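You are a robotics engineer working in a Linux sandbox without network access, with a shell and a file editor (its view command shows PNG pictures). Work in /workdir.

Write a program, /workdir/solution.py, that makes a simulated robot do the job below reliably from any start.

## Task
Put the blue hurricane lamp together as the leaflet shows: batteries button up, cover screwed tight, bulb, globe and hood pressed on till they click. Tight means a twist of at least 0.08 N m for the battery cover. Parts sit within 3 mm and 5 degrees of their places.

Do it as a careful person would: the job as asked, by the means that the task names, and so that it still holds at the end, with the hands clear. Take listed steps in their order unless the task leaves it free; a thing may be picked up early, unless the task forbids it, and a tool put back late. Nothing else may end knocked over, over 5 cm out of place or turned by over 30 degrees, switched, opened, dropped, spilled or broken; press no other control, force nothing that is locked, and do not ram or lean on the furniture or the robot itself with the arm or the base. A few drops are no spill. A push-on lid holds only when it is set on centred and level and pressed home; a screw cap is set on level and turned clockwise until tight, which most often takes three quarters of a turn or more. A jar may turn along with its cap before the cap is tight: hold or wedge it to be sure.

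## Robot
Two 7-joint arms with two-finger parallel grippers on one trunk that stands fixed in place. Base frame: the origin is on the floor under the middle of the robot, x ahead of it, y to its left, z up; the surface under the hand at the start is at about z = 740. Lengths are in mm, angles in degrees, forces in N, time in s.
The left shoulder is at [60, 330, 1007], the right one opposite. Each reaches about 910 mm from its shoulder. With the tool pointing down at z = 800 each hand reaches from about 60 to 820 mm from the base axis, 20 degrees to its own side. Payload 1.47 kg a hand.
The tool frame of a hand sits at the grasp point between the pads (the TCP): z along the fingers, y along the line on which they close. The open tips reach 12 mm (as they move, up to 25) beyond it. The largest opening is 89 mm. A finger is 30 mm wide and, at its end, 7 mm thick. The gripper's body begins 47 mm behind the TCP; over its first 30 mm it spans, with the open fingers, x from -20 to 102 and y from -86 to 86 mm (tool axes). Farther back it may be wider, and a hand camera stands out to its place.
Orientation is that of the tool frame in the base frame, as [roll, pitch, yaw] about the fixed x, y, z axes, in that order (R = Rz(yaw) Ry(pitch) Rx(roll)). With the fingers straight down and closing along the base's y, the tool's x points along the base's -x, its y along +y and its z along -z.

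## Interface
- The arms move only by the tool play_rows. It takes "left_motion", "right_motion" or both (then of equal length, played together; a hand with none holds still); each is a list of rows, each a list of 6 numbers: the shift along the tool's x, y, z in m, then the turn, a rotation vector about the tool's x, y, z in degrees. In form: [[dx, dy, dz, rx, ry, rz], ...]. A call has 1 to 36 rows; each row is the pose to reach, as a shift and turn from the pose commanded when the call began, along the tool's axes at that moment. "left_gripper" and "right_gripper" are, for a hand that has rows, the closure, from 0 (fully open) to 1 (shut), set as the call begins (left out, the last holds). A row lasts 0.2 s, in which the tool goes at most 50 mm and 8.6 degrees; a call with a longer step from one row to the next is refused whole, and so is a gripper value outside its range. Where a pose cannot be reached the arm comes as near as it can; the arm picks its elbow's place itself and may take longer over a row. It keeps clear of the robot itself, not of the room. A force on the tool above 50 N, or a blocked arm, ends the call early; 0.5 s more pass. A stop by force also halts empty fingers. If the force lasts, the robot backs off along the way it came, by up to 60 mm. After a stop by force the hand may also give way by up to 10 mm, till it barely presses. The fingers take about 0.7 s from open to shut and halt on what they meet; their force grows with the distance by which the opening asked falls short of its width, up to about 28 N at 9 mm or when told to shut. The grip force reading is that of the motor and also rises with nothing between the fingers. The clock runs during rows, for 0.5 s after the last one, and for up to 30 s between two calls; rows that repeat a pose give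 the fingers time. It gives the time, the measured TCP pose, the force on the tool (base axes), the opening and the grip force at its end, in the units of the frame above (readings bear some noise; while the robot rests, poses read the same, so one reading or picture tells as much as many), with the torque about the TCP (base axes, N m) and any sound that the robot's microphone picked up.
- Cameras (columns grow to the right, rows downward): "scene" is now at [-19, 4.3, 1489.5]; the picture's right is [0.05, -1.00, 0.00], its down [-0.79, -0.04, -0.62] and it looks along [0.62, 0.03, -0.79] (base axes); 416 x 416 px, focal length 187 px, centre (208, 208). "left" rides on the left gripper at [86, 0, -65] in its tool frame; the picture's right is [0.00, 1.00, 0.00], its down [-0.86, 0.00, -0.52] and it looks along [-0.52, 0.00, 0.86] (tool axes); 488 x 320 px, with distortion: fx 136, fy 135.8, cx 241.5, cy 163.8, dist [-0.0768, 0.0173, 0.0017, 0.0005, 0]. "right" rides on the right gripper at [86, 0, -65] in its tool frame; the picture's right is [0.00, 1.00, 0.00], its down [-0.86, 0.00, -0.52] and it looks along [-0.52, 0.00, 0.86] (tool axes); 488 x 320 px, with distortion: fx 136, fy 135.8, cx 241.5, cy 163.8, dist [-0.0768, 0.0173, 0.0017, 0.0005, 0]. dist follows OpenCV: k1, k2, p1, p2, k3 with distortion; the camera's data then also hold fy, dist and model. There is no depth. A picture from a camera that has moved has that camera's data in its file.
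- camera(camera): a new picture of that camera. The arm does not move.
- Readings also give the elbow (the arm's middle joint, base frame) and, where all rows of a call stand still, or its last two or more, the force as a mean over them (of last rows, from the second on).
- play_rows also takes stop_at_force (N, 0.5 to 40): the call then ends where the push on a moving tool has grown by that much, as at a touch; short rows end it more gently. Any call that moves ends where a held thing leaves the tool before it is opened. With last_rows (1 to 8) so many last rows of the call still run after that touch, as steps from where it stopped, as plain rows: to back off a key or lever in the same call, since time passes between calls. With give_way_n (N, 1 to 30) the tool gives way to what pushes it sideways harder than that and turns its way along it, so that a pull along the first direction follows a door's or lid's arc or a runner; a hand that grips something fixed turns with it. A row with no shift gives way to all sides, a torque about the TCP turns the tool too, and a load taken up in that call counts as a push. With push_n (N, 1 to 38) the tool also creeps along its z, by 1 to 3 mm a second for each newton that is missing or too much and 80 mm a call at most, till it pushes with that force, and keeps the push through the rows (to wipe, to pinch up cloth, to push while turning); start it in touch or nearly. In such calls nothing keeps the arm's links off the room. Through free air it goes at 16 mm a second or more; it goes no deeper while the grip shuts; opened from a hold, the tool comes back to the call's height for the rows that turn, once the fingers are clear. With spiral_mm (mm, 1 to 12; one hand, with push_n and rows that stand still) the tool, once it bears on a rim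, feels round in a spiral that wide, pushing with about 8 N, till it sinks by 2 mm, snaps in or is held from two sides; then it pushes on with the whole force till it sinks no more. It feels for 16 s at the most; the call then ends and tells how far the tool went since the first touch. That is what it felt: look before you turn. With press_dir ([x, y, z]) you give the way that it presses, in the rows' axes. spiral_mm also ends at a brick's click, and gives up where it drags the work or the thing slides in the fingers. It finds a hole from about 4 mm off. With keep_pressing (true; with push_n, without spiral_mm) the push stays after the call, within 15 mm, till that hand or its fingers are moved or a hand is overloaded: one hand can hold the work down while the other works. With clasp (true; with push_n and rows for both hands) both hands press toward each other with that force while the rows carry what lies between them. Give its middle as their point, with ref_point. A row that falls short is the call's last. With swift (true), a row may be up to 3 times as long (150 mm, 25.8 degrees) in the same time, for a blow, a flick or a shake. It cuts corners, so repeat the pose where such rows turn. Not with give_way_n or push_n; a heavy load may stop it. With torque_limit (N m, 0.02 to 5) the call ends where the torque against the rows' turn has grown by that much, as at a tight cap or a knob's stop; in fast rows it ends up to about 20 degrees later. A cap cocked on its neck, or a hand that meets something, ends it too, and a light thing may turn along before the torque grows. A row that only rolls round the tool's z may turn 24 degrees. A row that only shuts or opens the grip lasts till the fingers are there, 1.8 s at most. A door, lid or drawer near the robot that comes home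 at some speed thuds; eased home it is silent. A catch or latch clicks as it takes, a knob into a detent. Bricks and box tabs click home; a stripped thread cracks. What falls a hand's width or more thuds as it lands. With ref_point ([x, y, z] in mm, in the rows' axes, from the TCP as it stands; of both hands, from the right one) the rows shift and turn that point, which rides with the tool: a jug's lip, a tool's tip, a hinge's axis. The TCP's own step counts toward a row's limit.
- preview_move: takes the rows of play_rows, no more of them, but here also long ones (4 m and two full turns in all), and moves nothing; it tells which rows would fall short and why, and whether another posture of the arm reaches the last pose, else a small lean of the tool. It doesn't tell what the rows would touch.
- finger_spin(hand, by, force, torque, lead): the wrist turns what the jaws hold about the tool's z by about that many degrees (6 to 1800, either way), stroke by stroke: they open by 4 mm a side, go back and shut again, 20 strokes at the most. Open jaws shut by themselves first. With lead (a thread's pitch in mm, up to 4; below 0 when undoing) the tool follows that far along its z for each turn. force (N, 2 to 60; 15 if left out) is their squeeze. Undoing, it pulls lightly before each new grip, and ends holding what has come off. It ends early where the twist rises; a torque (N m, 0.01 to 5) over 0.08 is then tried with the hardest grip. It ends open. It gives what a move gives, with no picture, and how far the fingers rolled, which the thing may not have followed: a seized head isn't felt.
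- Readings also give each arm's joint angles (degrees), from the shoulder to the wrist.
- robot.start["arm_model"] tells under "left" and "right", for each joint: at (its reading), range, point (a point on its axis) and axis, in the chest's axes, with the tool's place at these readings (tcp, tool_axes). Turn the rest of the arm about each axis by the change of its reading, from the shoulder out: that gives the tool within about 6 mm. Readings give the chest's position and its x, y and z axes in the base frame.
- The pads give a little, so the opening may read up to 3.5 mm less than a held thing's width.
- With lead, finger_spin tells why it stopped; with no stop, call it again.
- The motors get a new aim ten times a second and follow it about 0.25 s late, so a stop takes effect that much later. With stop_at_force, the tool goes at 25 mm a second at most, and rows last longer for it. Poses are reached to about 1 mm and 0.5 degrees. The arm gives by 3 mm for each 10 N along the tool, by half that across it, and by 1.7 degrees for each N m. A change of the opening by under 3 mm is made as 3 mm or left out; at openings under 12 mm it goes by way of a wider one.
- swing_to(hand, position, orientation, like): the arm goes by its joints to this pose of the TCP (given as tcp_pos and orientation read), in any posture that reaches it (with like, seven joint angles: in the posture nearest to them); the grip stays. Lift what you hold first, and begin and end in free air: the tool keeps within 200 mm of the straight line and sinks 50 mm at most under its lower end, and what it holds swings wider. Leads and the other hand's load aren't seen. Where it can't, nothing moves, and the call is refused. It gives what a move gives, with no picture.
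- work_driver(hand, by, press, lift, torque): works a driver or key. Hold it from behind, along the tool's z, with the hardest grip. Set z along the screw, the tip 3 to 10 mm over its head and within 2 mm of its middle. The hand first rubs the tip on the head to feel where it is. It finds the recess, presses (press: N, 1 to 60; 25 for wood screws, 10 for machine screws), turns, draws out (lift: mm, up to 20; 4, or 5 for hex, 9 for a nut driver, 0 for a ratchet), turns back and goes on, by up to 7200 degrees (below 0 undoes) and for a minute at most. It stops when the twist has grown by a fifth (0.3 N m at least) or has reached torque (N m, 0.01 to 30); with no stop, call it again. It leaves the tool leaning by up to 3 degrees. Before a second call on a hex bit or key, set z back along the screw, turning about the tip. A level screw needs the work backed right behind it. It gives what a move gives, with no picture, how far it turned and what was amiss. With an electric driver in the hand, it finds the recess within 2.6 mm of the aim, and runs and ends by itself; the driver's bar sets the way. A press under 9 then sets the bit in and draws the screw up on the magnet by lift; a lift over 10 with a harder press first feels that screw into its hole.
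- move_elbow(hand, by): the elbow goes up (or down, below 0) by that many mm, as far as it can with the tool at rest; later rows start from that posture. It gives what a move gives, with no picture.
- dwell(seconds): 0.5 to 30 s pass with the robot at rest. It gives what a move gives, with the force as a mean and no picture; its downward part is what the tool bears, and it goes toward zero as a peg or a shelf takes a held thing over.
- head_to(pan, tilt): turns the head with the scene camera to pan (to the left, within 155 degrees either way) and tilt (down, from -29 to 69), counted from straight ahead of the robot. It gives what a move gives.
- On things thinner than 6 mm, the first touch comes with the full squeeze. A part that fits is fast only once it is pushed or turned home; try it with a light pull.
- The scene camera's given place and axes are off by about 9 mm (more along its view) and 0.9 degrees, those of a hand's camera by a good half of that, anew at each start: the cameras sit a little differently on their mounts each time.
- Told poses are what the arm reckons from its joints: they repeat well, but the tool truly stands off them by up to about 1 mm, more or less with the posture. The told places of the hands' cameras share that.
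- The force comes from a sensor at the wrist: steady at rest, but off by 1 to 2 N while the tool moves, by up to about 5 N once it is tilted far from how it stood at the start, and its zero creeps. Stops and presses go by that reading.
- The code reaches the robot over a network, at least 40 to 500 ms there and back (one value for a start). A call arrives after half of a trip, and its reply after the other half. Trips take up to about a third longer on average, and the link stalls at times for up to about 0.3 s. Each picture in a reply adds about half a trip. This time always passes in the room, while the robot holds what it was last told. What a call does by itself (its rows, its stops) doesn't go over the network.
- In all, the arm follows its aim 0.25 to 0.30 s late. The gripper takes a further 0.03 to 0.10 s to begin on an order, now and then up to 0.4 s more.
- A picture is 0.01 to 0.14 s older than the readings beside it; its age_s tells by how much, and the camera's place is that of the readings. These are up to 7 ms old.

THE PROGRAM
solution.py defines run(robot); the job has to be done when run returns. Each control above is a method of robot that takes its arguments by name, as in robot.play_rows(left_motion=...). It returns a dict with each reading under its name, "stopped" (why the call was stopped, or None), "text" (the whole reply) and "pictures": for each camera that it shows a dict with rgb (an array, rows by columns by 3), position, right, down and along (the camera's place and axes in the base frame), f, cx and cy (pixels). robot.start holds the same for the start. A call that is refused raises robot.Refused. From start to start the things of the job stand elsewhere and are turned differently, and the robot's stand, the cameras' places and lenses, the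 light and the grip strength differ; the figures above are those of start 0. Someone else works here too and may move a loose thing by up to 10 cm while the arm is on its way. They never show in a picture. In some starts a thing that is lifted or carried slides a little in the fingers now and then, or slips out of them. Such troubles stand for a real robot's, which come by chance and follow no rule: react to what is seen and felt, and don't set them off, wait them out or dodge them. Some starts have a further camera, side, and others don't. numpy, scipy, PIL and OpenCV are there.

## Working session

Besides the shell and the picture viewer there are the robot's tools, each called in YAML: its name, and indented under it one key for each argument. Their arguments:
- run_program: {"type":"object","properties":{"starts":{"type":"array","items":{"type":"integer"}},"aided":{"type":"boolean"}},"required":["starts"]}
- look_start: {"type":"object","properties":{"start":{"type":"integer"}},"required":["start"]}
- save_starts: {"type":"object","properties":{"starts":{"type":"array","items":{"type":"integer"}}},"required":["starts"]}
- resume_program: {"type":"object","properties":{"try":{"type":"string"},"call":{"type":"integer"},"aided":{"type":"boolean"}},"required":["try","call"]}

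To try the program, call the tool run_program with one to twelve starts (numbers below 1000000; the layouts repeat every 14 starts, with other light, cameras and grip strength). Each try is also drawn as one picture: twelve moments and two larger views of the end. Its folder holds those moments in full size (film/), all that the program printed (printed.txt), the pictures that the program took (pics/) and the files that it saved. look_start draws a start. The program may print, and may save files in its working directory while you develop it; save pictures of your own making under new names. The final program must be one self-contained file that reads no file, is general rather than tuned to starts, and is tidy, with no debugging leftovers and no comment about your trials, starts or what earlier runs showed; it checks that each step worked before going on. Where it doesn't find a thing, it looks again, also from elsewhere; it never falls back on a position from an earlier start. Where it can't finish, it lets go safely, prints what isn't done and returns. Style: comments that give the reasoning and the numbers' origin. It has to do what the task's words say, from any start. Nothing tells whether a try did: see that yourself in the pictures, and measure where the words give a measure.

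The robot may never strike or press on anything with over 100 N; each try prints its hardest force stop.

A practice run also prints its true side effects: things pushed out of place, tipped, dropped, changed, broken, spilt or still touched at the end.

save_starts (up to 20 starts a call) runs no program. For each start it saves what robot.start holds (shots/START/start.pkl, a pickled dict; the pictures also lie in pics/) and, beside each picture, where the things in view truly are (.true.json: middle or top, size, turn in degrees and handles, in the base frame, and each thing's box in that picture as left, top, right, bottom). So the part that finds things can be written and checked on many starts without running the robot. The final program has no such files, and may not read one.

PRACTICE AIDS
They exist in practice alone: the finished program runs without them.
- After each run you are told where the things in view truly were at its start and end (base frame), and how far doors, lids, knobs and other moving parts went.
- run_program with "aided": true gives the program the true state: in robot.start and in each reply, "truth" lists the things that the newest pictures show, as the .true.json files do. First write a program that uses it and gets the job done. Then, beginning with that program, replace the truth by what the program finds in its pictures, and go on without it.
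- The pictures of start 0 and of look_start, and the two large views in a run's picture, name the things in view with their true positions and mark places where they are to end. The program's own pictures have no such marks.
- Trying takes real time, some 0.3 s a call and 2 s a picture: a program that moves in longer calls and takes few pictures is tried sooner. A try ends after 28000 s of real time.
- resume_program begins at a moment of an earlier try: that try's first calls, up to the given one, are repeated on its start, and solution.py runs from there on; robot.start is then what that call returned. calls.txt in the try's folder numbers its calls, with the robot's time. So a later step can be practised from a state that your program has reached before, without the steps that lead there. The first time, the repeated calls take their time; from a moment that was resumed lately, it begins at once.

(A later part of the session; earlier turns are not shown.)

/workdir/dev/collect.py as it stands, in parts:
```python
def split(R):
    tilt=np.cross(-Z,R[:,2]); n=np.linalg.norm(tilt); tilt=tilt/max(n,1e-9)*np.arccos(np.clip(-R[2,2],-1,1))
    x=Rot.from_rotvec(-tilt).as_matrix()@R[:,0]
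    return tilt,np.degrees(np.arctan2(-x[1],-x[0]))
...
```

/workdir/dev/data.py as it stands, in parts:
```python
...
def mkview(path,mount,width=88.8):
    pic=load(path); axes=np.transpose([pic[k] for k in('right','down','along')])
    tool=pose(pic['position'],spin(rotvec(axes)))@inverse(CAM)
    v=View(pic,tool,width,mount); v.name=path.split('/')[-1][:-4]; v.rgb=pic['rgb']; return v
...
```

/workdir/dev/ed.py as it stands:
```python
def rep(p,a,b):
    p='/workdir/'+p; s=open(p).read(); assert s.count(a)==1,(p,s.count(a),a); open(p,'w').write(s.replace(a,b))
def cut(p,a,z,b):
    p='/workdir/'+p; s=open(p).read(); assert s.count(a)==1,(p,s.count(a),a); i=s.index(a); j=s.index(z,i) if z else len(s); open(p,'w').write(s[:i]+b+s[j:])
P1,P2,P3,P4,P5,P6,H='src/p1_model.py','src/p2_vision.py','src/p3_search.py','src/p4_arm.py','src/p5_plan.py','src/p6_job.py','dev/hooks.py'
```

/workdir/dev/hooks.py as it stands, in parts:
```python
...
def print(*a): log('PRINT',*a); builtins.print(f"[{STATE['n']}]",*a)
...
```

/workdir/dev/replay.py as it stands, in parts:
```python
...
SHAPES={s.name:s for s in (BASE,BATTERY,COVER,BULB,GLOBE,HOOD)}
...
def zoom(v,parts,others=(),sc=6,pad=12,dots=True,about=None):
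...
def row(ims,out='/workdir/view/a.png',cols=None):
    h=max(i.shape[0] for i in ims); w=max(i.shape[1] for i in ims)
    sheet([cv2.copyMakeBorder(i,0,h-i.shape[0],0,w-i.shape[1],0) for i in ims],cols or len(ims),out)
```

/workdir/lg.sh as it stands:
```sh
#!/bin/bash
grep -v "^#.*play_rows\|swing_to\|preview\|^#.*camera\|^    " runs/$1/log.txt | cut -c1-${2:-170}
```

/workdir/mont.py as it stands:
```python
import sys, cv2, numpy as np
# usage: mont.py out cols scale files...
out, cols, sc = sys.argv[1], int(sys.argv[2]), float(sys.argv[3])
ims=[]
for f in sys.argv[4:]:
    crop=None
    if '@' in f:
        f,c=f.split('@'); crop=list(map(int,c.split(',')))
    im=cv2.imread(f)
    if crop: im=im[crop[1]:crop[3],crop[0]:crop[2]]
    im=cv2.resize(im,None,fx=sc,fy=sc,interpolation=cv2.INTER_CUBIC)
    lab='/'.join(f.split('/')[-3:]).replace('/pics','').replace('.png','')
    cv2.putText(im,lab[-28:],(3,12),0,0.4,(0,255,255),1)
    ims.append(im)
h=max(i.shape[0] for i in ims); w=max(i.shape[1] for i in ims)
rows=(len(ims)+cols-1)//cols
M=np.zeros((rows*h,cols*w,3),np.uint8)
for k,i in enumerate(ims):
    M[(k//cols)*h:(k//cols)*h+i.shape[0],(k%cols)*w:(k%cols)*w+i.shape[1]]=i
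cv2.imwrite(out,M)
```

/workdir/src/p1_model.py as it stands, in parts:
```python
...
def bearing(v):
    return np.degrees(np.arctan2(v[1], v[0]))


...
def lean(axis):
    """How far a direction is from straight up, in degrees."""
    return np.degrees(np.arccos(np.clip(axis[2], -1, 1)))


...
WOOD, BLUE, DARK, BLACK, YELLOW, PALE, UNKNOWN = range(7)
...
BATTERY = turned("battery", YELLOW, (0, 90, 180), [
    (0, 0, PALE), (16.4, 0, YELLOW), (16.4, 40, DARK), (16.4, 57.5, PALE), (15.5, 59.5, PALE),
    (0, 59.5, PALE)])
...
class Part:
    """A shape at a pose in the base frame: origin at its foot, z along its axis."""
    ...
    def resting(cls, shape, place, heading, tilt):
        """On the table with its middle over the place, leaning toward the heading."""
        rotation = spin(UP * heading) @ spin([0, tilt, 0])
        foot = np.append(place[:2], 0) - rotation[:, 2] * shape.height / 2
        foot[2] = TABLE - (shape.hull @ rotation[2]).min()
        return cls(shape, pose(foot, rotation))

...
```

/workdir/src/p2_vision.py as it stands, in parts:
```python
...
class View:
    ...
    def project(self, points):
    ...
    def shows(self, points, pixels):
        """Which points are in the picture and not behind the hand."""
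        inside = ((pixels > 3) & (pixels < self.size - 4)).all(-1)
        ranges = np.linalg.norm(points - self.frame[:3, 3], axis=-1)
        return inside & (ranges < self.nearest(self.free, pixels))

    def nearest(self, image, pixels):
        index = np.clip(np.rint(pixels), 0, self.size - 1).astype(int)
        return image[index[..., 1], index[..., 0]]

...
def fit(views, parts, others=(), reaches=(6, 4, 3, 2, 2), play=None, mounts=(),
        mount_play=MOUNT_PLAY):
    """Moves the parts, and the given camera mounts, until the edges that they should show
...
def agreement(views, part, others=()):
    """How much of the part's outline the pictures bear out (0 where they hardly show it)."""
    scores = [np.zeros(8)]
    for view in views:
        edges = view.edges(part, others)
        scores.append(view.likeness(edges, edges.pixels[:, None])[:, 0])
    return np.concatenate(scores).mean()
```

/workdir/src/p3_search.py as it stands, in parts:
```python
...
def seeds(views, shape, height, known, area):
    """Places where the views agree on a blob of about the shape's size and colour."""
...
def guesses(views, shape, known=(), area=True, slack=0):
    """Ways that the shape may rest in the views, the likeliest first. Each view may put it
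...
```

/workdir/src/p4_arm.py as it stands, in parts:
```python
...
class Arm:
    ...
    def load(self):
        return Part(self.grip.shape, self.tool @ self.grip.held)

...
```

```bash
cd /workdir && ./lg.sh 028_start5 190 | head -32; grep -B6 "slipped" runs/028_start[25]/log.txt | grep "#" | sed 's/ j \[.*el [0-9]*//' | cut -c1-150; ./lg.sh 028_start1 190 | grep -A3 -m1 "neither"; grep -A9 -m2 SURVEY runs/028_start1/log.txt | tail -10 | cut -c1-150;  grep -B8 -m1 neither runs/028_start1/log.txt | cut -c1-200
```

```text
SURVEY 8s cpu [array([-2.4,  1.2, -5.7,  0.1, -0.4,  0.3]), array([ 6.7,  1.3, -3. , -0.2, -0.2, -0.2])]
CHOOSE battery left grip 0 cost 0.0+0.0 pick [578.8 303.4 804.5] tw 3 put [586.2 100.6 811.5] tw 23 0.1s
  sight battery moved [ 0.8 -2.6  0. ] -0.0 agree 0.72 err [ 1.6 -0.3 -0.2] at [574, 301, 770] y60 tilt 0/0 mount [-2.4  0.9 -5.1]
  held battery moved [-1.7  0.   0.7] [ 0.1 -0.6  0. ] agree 0.72 err [ 0.5  1.  -0.9] at [574, 299, 810] y59 tilt 0/0 TRUEHELD [-5.9  1.  34.6]
  sight base moved [ 1.7 -0.2  0. ] -0.1 agree 0.78 err [ 1.9  0.5 -0. ] at [560, 100, 760] y-90 tilt 0/0 mount [-2.4  0.9 -5.1]
  held battery moved [-0.2 -0.   0.5] [0.2 0.2 0. ] agree 0.71 err [ 0.5  0.9 -1.1] at [581, 99, 870] y58 tilt 0/0 TRUEHELD [-6.2  1.  34.7]
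  sight base moved [0.3 0.8 0. ] -2.1 agree 0.76 err [ 2.2  1.3 -0. ] at [560, 100, 760] y-90 tilt 0/0 mount [-2.4  0.9 -5.1]
  held battery moved [-0.9  0.   1.1] [0.2 0.4 0. ] agree 0.73 err [ 0.2  0.7 -2.4] at [583, 100, 823] y58 tilt 0/1 TRUEHELD [-7.   0.9 34.6]
FASTEN battery gap 30.5 -> -1.8 True
CHOOSE battery left grip 1 cost 0.0+0.0 pick [629.4 230.2 804.5] tw -5 put [550.3 124.3 811.5] tw -40 0.1s
  sight battery moved [ 0.3 -1.9  0. ] -0.3 agree 0.72 err [ 1.6 -0.8 -0.2] at [632, 228, 770] y72 tilt 0/0 mount [-2.4  0.7 -4.9]
  held battery moved [-1.8  0.   1.1] [ 0.1  0.4 -0. ] agree 0.75 err [ 0.5  1.4 -2.7] at [631, 226, 811] y72 tilt 0/1 TRUEHELD [ 1.9  1.6 33.2]
PRINT Setback: the battery has slipped out of the left hand.
SURVEY 6s cpu [array([-2.4,  0.7, -4.9,  0.1, -0.4,  0.3]), array([ 6.7,  1.3, -3. , -0.2, -0.2, -0.2])]
CHOOSE battery left grip 1 cost 0.0+0.0 pick [618.8 211.  804.5] tw -18 put [546.4 123.6 811.5] tw -36 0.1s
  sight battery moved [-0.5 -1.9 -0. ] 0.4 agree 0.71 err [ 0.8 -0.9 -0.2] at [621, 208, 770] y55 tilt 0/0 mount [-2.4  1.  -5.5]
  held battery moved [-0.4 -0.3  0.3] [ 0.7 -0.4  0. ] agree 0.76 err [ 0.6  0.5 -0.4] at [621, 206, 810] y55 tilt 0/1 TRUEHELD [ 3.5  0.8 34.6]
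  sight base moved [ 0.5 -1.6  0. ] -0.5 agree 0.84 err [ 0.3 -0.2  0. ] at [560, 100, 760] y-90 tilt 0/0 mount [-2.4  1.  -5.5]
  held battery moved [ 0.2 -0.2  1.1] [0.5 0.  0. ] agree 0.75 err [ 0.4 -0.1 -0.7] at [548, 120, 870] y25 tilt 0/1 TRUEHELD [ 3.7  0.5 35.4]
  sight base moved [-0.  -0.1  0. ] 0.2 agree 0.81 err [ 0.3 -0.3  0. ] at [560, 100, 760] y-90 tilt 0/0 mount [-2.4  1.  -5.5]
  held battery moved [ 0.8  0.1 -0.9] [-0.1  0.7  0. ] agree 0.77 err [ 1.1 -0.7 -0.4] at [549, 119, 823] y25 tilt 0/1 TRUEHELD [ 3.3  0.9 34.7]
FASTEN battery gap 0.1 -> 0.1 True
CHOOSE battery left grip 1 cost 0.1+0.3 pick [511.3 314.5 804.5] tw -13 put [547.6  77.1 811.5] tw 88 0.0s
  sight battery moved [ 1.5 -3.4  0. ] -0.2 agree 0.70 err [ 1.6 -1.  -0.2] at [515, 311, 770] y-161 tilt 0/0 mount [-2.4  0.6 -4.8]
  held battery moved [-1.2  0.  -0.5] [-0.1  1.1  0. ] agree -0.10 err [ -2.  -47.2  54.1] at [517, 358, 757] y176 tilt 90/1 TRUEHELD [ -8.  -45.6  88.8]
PRINT Setback: the battery has slipped out of the left hand.
SURVEY 29s cpu [array([-2.4,  0.6, -4.8,  0.1, -0.4,  0.3]), array([ 6.7,  1.3, -3. , -0.2, -0.2, -0.2])]
PRINT Setback: the battery is not to be seen.
SURVEY 26s cpu [array([-2.4,  0.6, -4.8,  0.1, -0.4,  0.3]), array([ 6.7,  1.3, -3. , -0.2, -0.2, -0.2])]
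PRINT Setback: the battery is not to be seen.
SURVEY 27s cpu [array([-2.4,  0.6, -4.8,  0.1, -0.4,  0.3]), array([ 6.7,  1.3, -3. , -0.2, -0.2, -0.2])]
PRINT Setback: the battery is not to be seen.
runs/028_start2/log.txt-#122 220.7 l camera [] at [418.5 274.7 843. ] F [0.1 0.5 0.5] w 47.6 
runs/028_start2/log.txt-#123 221.9 l play_rows [2] at [419.3 273.4 841.9] F [0.2 0.  0.3] w 47.6 
runs/028_start2/log.txt-#124 224.2 l play_rows [8, 5] at [419.9 274.  804.6] F [0.3 0.5 0.3] w 47.6 
runs/028_start2/log.txt-#125 225.2 l play_rows [1, 1.0] at [419.7 273.9 804.4] F [0.2 0.2 0.2] w 32.8 
runs/028_start2/log.txt-#126 226.6 l play_rows [3] at [420.2 273.4 845.1] F [0.3 0.3 0.2] w 0.0 ['stopped in row 3 (left hand): the held thing left th
runs/028_start5/log.txt-#74 149.0 l play_rows [1, 1.0] at [629.4 228.3 804.5] F [ 0.4  0.  -0.1] w 32.8 
runs/028_start5/log.txt-#75 150.5 l play_rows [3] at [629.6 228.2 844.2] F [-0.2  0.1 -1.6] w 32.8 
runs/028_start5/log.txt-#76 150.5 l camera [] at [629.6 228.2 844.2] F [-0.2  0.1 -1.6] w 32.8 
runs/028_start5/log.txt-#78 153.4 l play_rows [12] at [601.9 190.6 891.6] F [-0.2  0.1 -0.2] w 0.0 ['stopped in row 5 (left hand): the held thing left
runs/028_start5/log.txt-#144 284.0 l play_rows [1, 1.0] at [513.  311.4 804.7] F [0.1 0.5 0.2] w 32.4 
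runs/028_start5/log.txt-#145 285.5 l play_rows [3] at [512.9 311.1 845.4] F [0.4 0.4 0.1] w 28.8 
runs/028_start5/log.txt-#146 285.5 l camera [] at [512.9 311.1 845.4] F [0.4 0.4 0.1] w 28.8 
runs/028_start5/log.txt-#148 287.3 l play_rows [16] at [513.3 310.9 849.3] F [ 0.3  0.5 -0.2] w 0.0 ['stopped in row 1 (left hand): the held thing lef
PRINT Setback: neither hand can take the bulb as it lies.
SURVEY 7s cpu [array([-2.3, -3.2, -0.9,  0.2, -0.5,  0.1]), array([ -0.1,   3.8, -11.8,   0.3,  -0.2,  -0.2])]
PRINT Setback: neither hand can take the bulb as it lies.
SURVEY 7s cpu [array([-2.3, -3.2, -0.9,  0.2, -0.5,  0.1]), array([ -0.1,   3.8, -11.8,   0.3,  -0.2,  -0.2])]
SURVEY 7s cpu [array([-2.3, -3.2, -0.9,  0.2, -0.5,  0.1]), array([ -0.1,   3.8, -11.8,   0.3,  -0.2,  -0.2])]
    base [510.9 151.4 788. ] tilt 0 head -50
    hood [629.5 -75.6 763.5] tilt 0 head -116
    globe [647.   60.7 769. ] tilt 90 head 75
    bulb [ 783.1 -132.3  751.2] tilt 88 head -107
PRINT Setback: neither hand can take the bulb as it lies.
#187 367.1 l play_rows [4] at [ 380.2  480.  1090. ] F [-0.2  0.1  0.5] w 88.5 j [ -21  -24   -3  120   -1   84 -114] el 1296 
#188 367.9 l swing_to [] at [ 380.2  480.  1090. ] F [-0.1  0.1  0.6] w 88.5 j [ -21  -24   -3  120   -1   84 -114] el 1296 
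#189 368.8 l play_rows [1, 0.0] at [ 380.2  480.  1090. ] F [0.  0.1 0.4] w 88.5 j [ -21  -24   -3  120   -1   84 -114] el 1296 
#190 370.2 r play_rows [4] at [ 380.5 -330.3 1090.6] F [-0.2 -0.3 -0.3] w 88.9 j [  1 -31   0 125   0  85 -90] el 1286 
#145 238.8 l play_rows [1] at [514.6 150.  854.3] F [-0.2 -0.3  0.2] w 31.9 j [ -5  14  28 121  -8  48   1] el 1280 
#146 291.3 l finger_spin [1080, 30, 0.15, 4] at [512.1 150.9 848.8] F [-0.1  0.2  0.2] w 48.3 j [ -24   19   48  121  -18   49 -127] el 1273 ['fingers rolled: 678.0', 'strokes: 6', 'stopped: the twist
FASTEN cover gap 6.6 -> 1.1 True
#147 292.4 l play_rows [2] at [512.1 150.9 848.8] F [-0.1  0.   0.5] w 48.3 j [ -24   19   48  121  -18   49 -127] el 1273 
#148 293.2 l play_rows [1] at [512.1 150.9 848.8] F [-0.2  0.2  0.3] w 48.3 j [ -24   19   48  121  -18   49 -127] el 1273 
#149 294.0 l play_rows [1, 0.45945945945945943] at [512.1 150.9 848.8] F [-0.3  0.   0.4] w 48.3 j [ -24   19   48  121  -18   49 -127] el 1273 
#150 298.1 l play_rows [17] at [ 380.1  479.7 1090.7] F [-0.1  0.2  0.4] w 48.3 j [ -54  -27   22  120   10   85 -125] el 1291 
#151 299.6 l swing_to [] at [ 379.7  480.1 1089.9] F [-0.2 -0.1  0.5] w 48.3 j [ -21  -24   -3  120   -1   84 -114] el 1296 
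PRINT Setback: neither hand can take the bulb as it lies.
```

```bash
cd /workdir && cat > dev/t12.py <<'EOF'
from replay import *
import os
def camcalls(d):
    calls=[int(l.split()[0]) for l in open(d+'/calls.txt') if l.split()[-1]=='camera']
    pics=[f for f in sorted(glob.glob(d+'/pics/*.png'),key=lambda f:int(f.split('/')[-1].split('_')[0])) if not f.split('/')[-1].startswith('000')]
    return dict(zip(calls[len(calls)-len(pics):],pics))
def surveyviews(run,n,count=8,first=None):
    d=glob.glob(f'/workdir/runs/{run}*')[0]; sv=pickle.load(open(d+f'/survey_{n:03d}.pkl','rb')); M=dict(zip(('left','right'),sv['mounts']))
    c=camcalls(d); ks=[k for k in c if k<=n][-count:]
    return [mkview(c[k],M[c[k].split('_')[-1][:-4]]) for k in ks[:first]],sv
if __name__=='__main__':
    views,sv=surveyviews('028_start5',242,24,8)
    known=[Part(SHAPES[n],f) for n,f in sv['parts']]
    print([(p.shape.name,p.middle) for p in known])
    for h in (16.4,): print(seeds(views,BATTERY,h,known,sv['table']))
    tried=guesses(views,BATTERY,known,sv['table'])
    for p in tried[:5]:
        fit(views,[p],known,reaches=(4,3,2)); print(p.middle,round(lean(p.axis)),round(bearing(p.axis)),agreement(views,p,known))
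    p=tried[0]
    row([zoom(v,[p],known,sc=6,pad=10) for v in views if v.shows(p.middle,v.project(p.middle))],cols=4)
EOF
ls runs/028_start5/survey*; cd dev; python3 t12.py; cd ..; python3 mont.py view/b.png 1 0.6 runs/028_start2/fit_318.jpg
```

```text
runs/028_start5/survey_031.pkl
runs/028_start5/survey_113.pkl
runs/028_start5/survey_242.pkl
runs/028_start5/survey_336.pkl
runs/028_start5/survey_430.pkl
runs/028_start5/survey_524.pkl
runs/028_start5/survey_618.pkl
runs/028_start5/survey_712.pkl
runs/028_start5/survey_806.pkl
[('base', array([559.94, 100.64, 760.01])), ('cover', array([558.37, -71.66, 773.  ])), ('hood', array([353.86,  52.67, 763.5 ])), ('globe', array([662.57, 341.33, 768.99])), ('bulb', array([462.11, 150.25, 751.23]))]
[[518. 362.]
 [670. 746.]
 [618. 746.]
 [502. 746.]
 [562. 746.]]
[510.88 361.27 756.4 ] 90 87 0.3635613287596122
[621.92 754.75 756.4 ] 90 -133 0.24272389289229837
[573.81 745.18 756.4 ] 90 -128 0.28730211564651786
[510.03 749.88 756.4 ] 90 -116 0.20640324577641234
[681.48 750.03 756.4 ] 90 -151 0.19111632627170846
```

View /workdir/view/a.png

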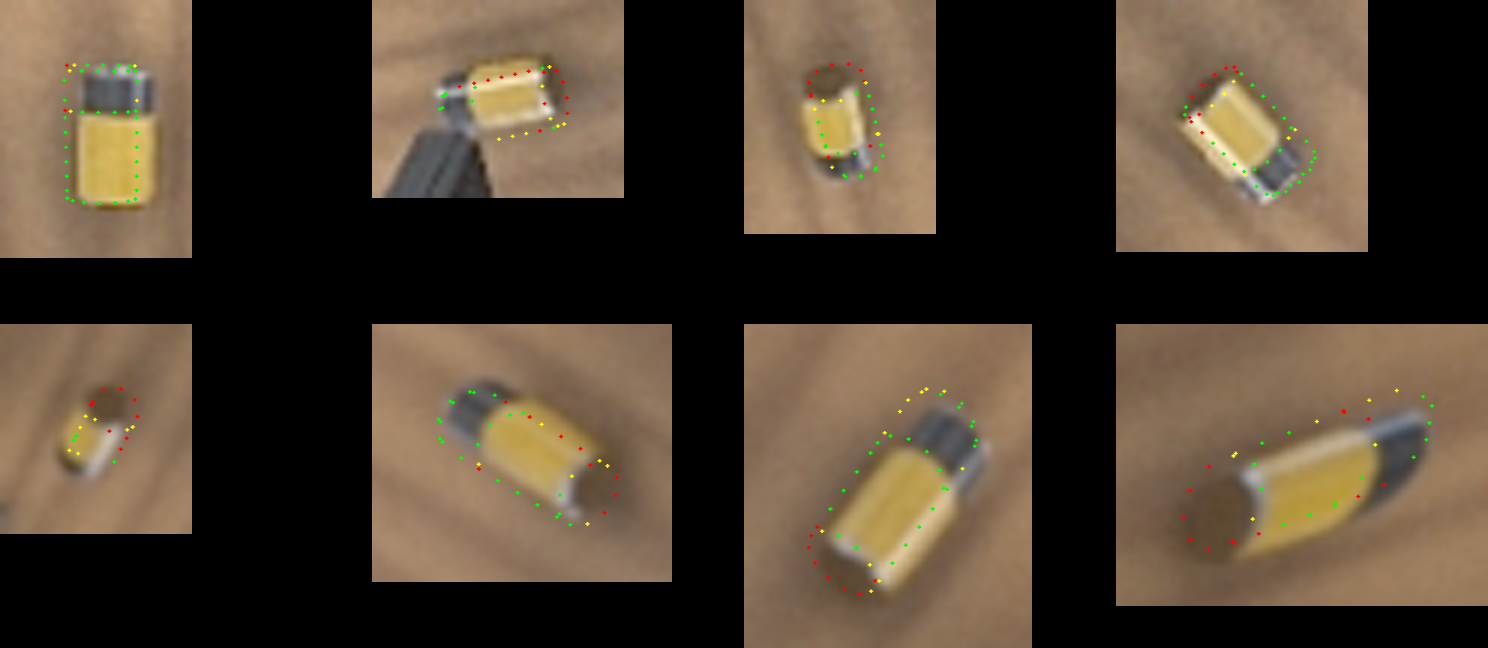

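View /workdir/view/b.png

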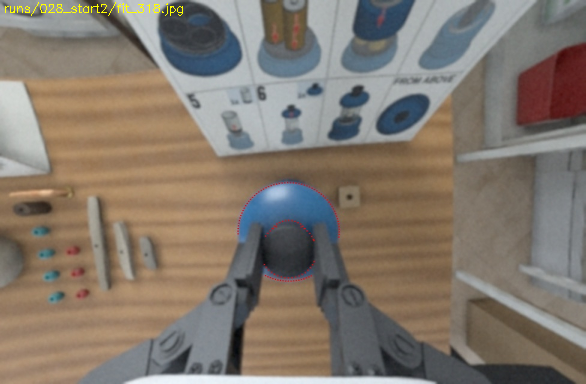

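```bash
cd /workdir/dev && python3 - <<'EOF'
from ed import *
rep(P1,"    (0, 0, PALE), (16.4, 0, YELLOW),","    (0, 0, UNKNOWN), (16.4, 0, YELLOW),")
EOF
cat > t13.py <<'EOF'
from t12 import *
views,sv=surveyviews('028_start5',242,24,8)
known=[Part(SHAPES[n],f) for n,f in sv['parts']]
for x in range(507,524,2):
    print(x,[round(float(agreement(views,Part.resting(BATTERY,np.array([x,y]),87,90),known)),2) for y in (355,357,359,361,363)])
p=Part.resting(BATTERY,np.array([517,358.]),87,90)
for v in views[:4]:
    pts=np.array([[517+d,350,756.4] for d in range(-24,25,3)]); print(v.nearest(v.tone,v.project(pts)).T.round(1))
EOF
python3 t13.py
```

```text
507 [0.3, 0.36, 0.38, 0.37, 0.37]
509 [0.38, 0.41, 0.45, 0.44, 0.43]
511 [0.39, 0.46, 0.49, 0.49, 0.47]
513 [0.39, 0.44, 0.47, 0.47, 0.46]
515 [0.4, 0.44, 0.46, 0.47, 0.45]
517 [0.43, 0.46, 0.47, 0.48, 0.47]
519 [0.47, 0.51, 0.51, 0.52, 0.5]
521 [0.52, 0.56, 0.57, 0.56, 0.54]
523 [0.55, 0.59, 0.6, 0.6, 0.57]
[[-0.1 -0.1 -0.1  0.1  0.1  0.2  0.2  0.2  0.2  0.2  0.2  0.2  0.2  0.2  0.  -0.1 -0.1]
 [ 0.1 -0.  -0.2 -0.1 -0.5 -0.5 -0.5 -0.5 -0.6 -0.6 -0.6 -0.5 -0.4 -0.4 -0.3 -0.2 -0. ]
 [-0.   0.   0.2  0.3  0.6  0.6  0.6  0.6  0.6  0.7  0.7  0.6  0.5  0.5  0.4  0.2  0.1]]
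[[-0.   0.1  0.1  0.3  0.3  0.2  0.2  0.2  0.2  0.2  0.4  0.4  0.3  0.1 -0.  -0.1 -0.1]
 [ 0.   0.1  0.1  0.1 -0.  -0.2 -0.2 -0.4 -0.4 -0.2  0.   0.  -0.1 -0.3 -0.4 -0.2 -0.2]
 [ 0.   0.1  0.1  0.1  0.2  0.4  0.4  0.5  0.5  0.4  0.2  0.2  0.3  0.4  0.4  0.2  0.2]]
[[-0.1 -0.1 -0.   0.3  0.3  0.3  0.2  0.2  0.2  0.2  0.2  0.2  0.2  0.2  0.  -0.1 -0.1]
 [ 0.  -0.1 -0.1  0.   0.   0.  -0.1 -0.3 -0.4 -0.4 -0.4 -0.3 -0.4 -0.3 -0.3 -0.1 -0.1]
 [ 0.   0.1  0.2  0.2  0.2  0.2  0.3  0.5  0.5  0.5  0.5  0.5  0.5  0.4  0.3  0.1  0.1]]
[[-0.1 -0.2  0.   0.3  0.3  0.2  0.2  0.2  0.2  0.2  0.4  0.4  0.3  0.2 -0.1 -0.1 -0.1]
 [ 0.1 -0.  -0.2 -0.1 -0.1 -0.3 -0.4 -0.4 -0.4 -0.4 -0.   0.1  0.1 -0.  -0.2 -0.   0. ]
 [ 0.   0.1  0.3  0.3  0.3  0.4  0.5  0.5  0.6  0.5  0.3  0.2  0.2  0.2  0.1  0.  -0.1]]
```

```bash
cd /workdir && wc -l src/*.py dev/hooks.py && cat build.py
```

```text
  236 src/p1_model.py
  231 src/p2_vision.py
  164 src/p3_search.py
  171 src/p4_arm.py
  104 src/p5_plan.py
  386 src/p6_job.py
   85 dev/hooks.py
 1377 total
import glob, sys
src=''.join(open(f).read() for f in sorted(glob.glob('/workdir/src/p*.py')))
if 'final' not in sys.argv:
    src+='\n\n'+open('/workdir/dev/hooks.py').read()
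    for a in sys.argv[1:]: src+='\n'+open(a).read()
open('/workdir/solution.py','w').write(src); compile(src,'solution.py','exec'); print(src.count('\n'),'lines')
```

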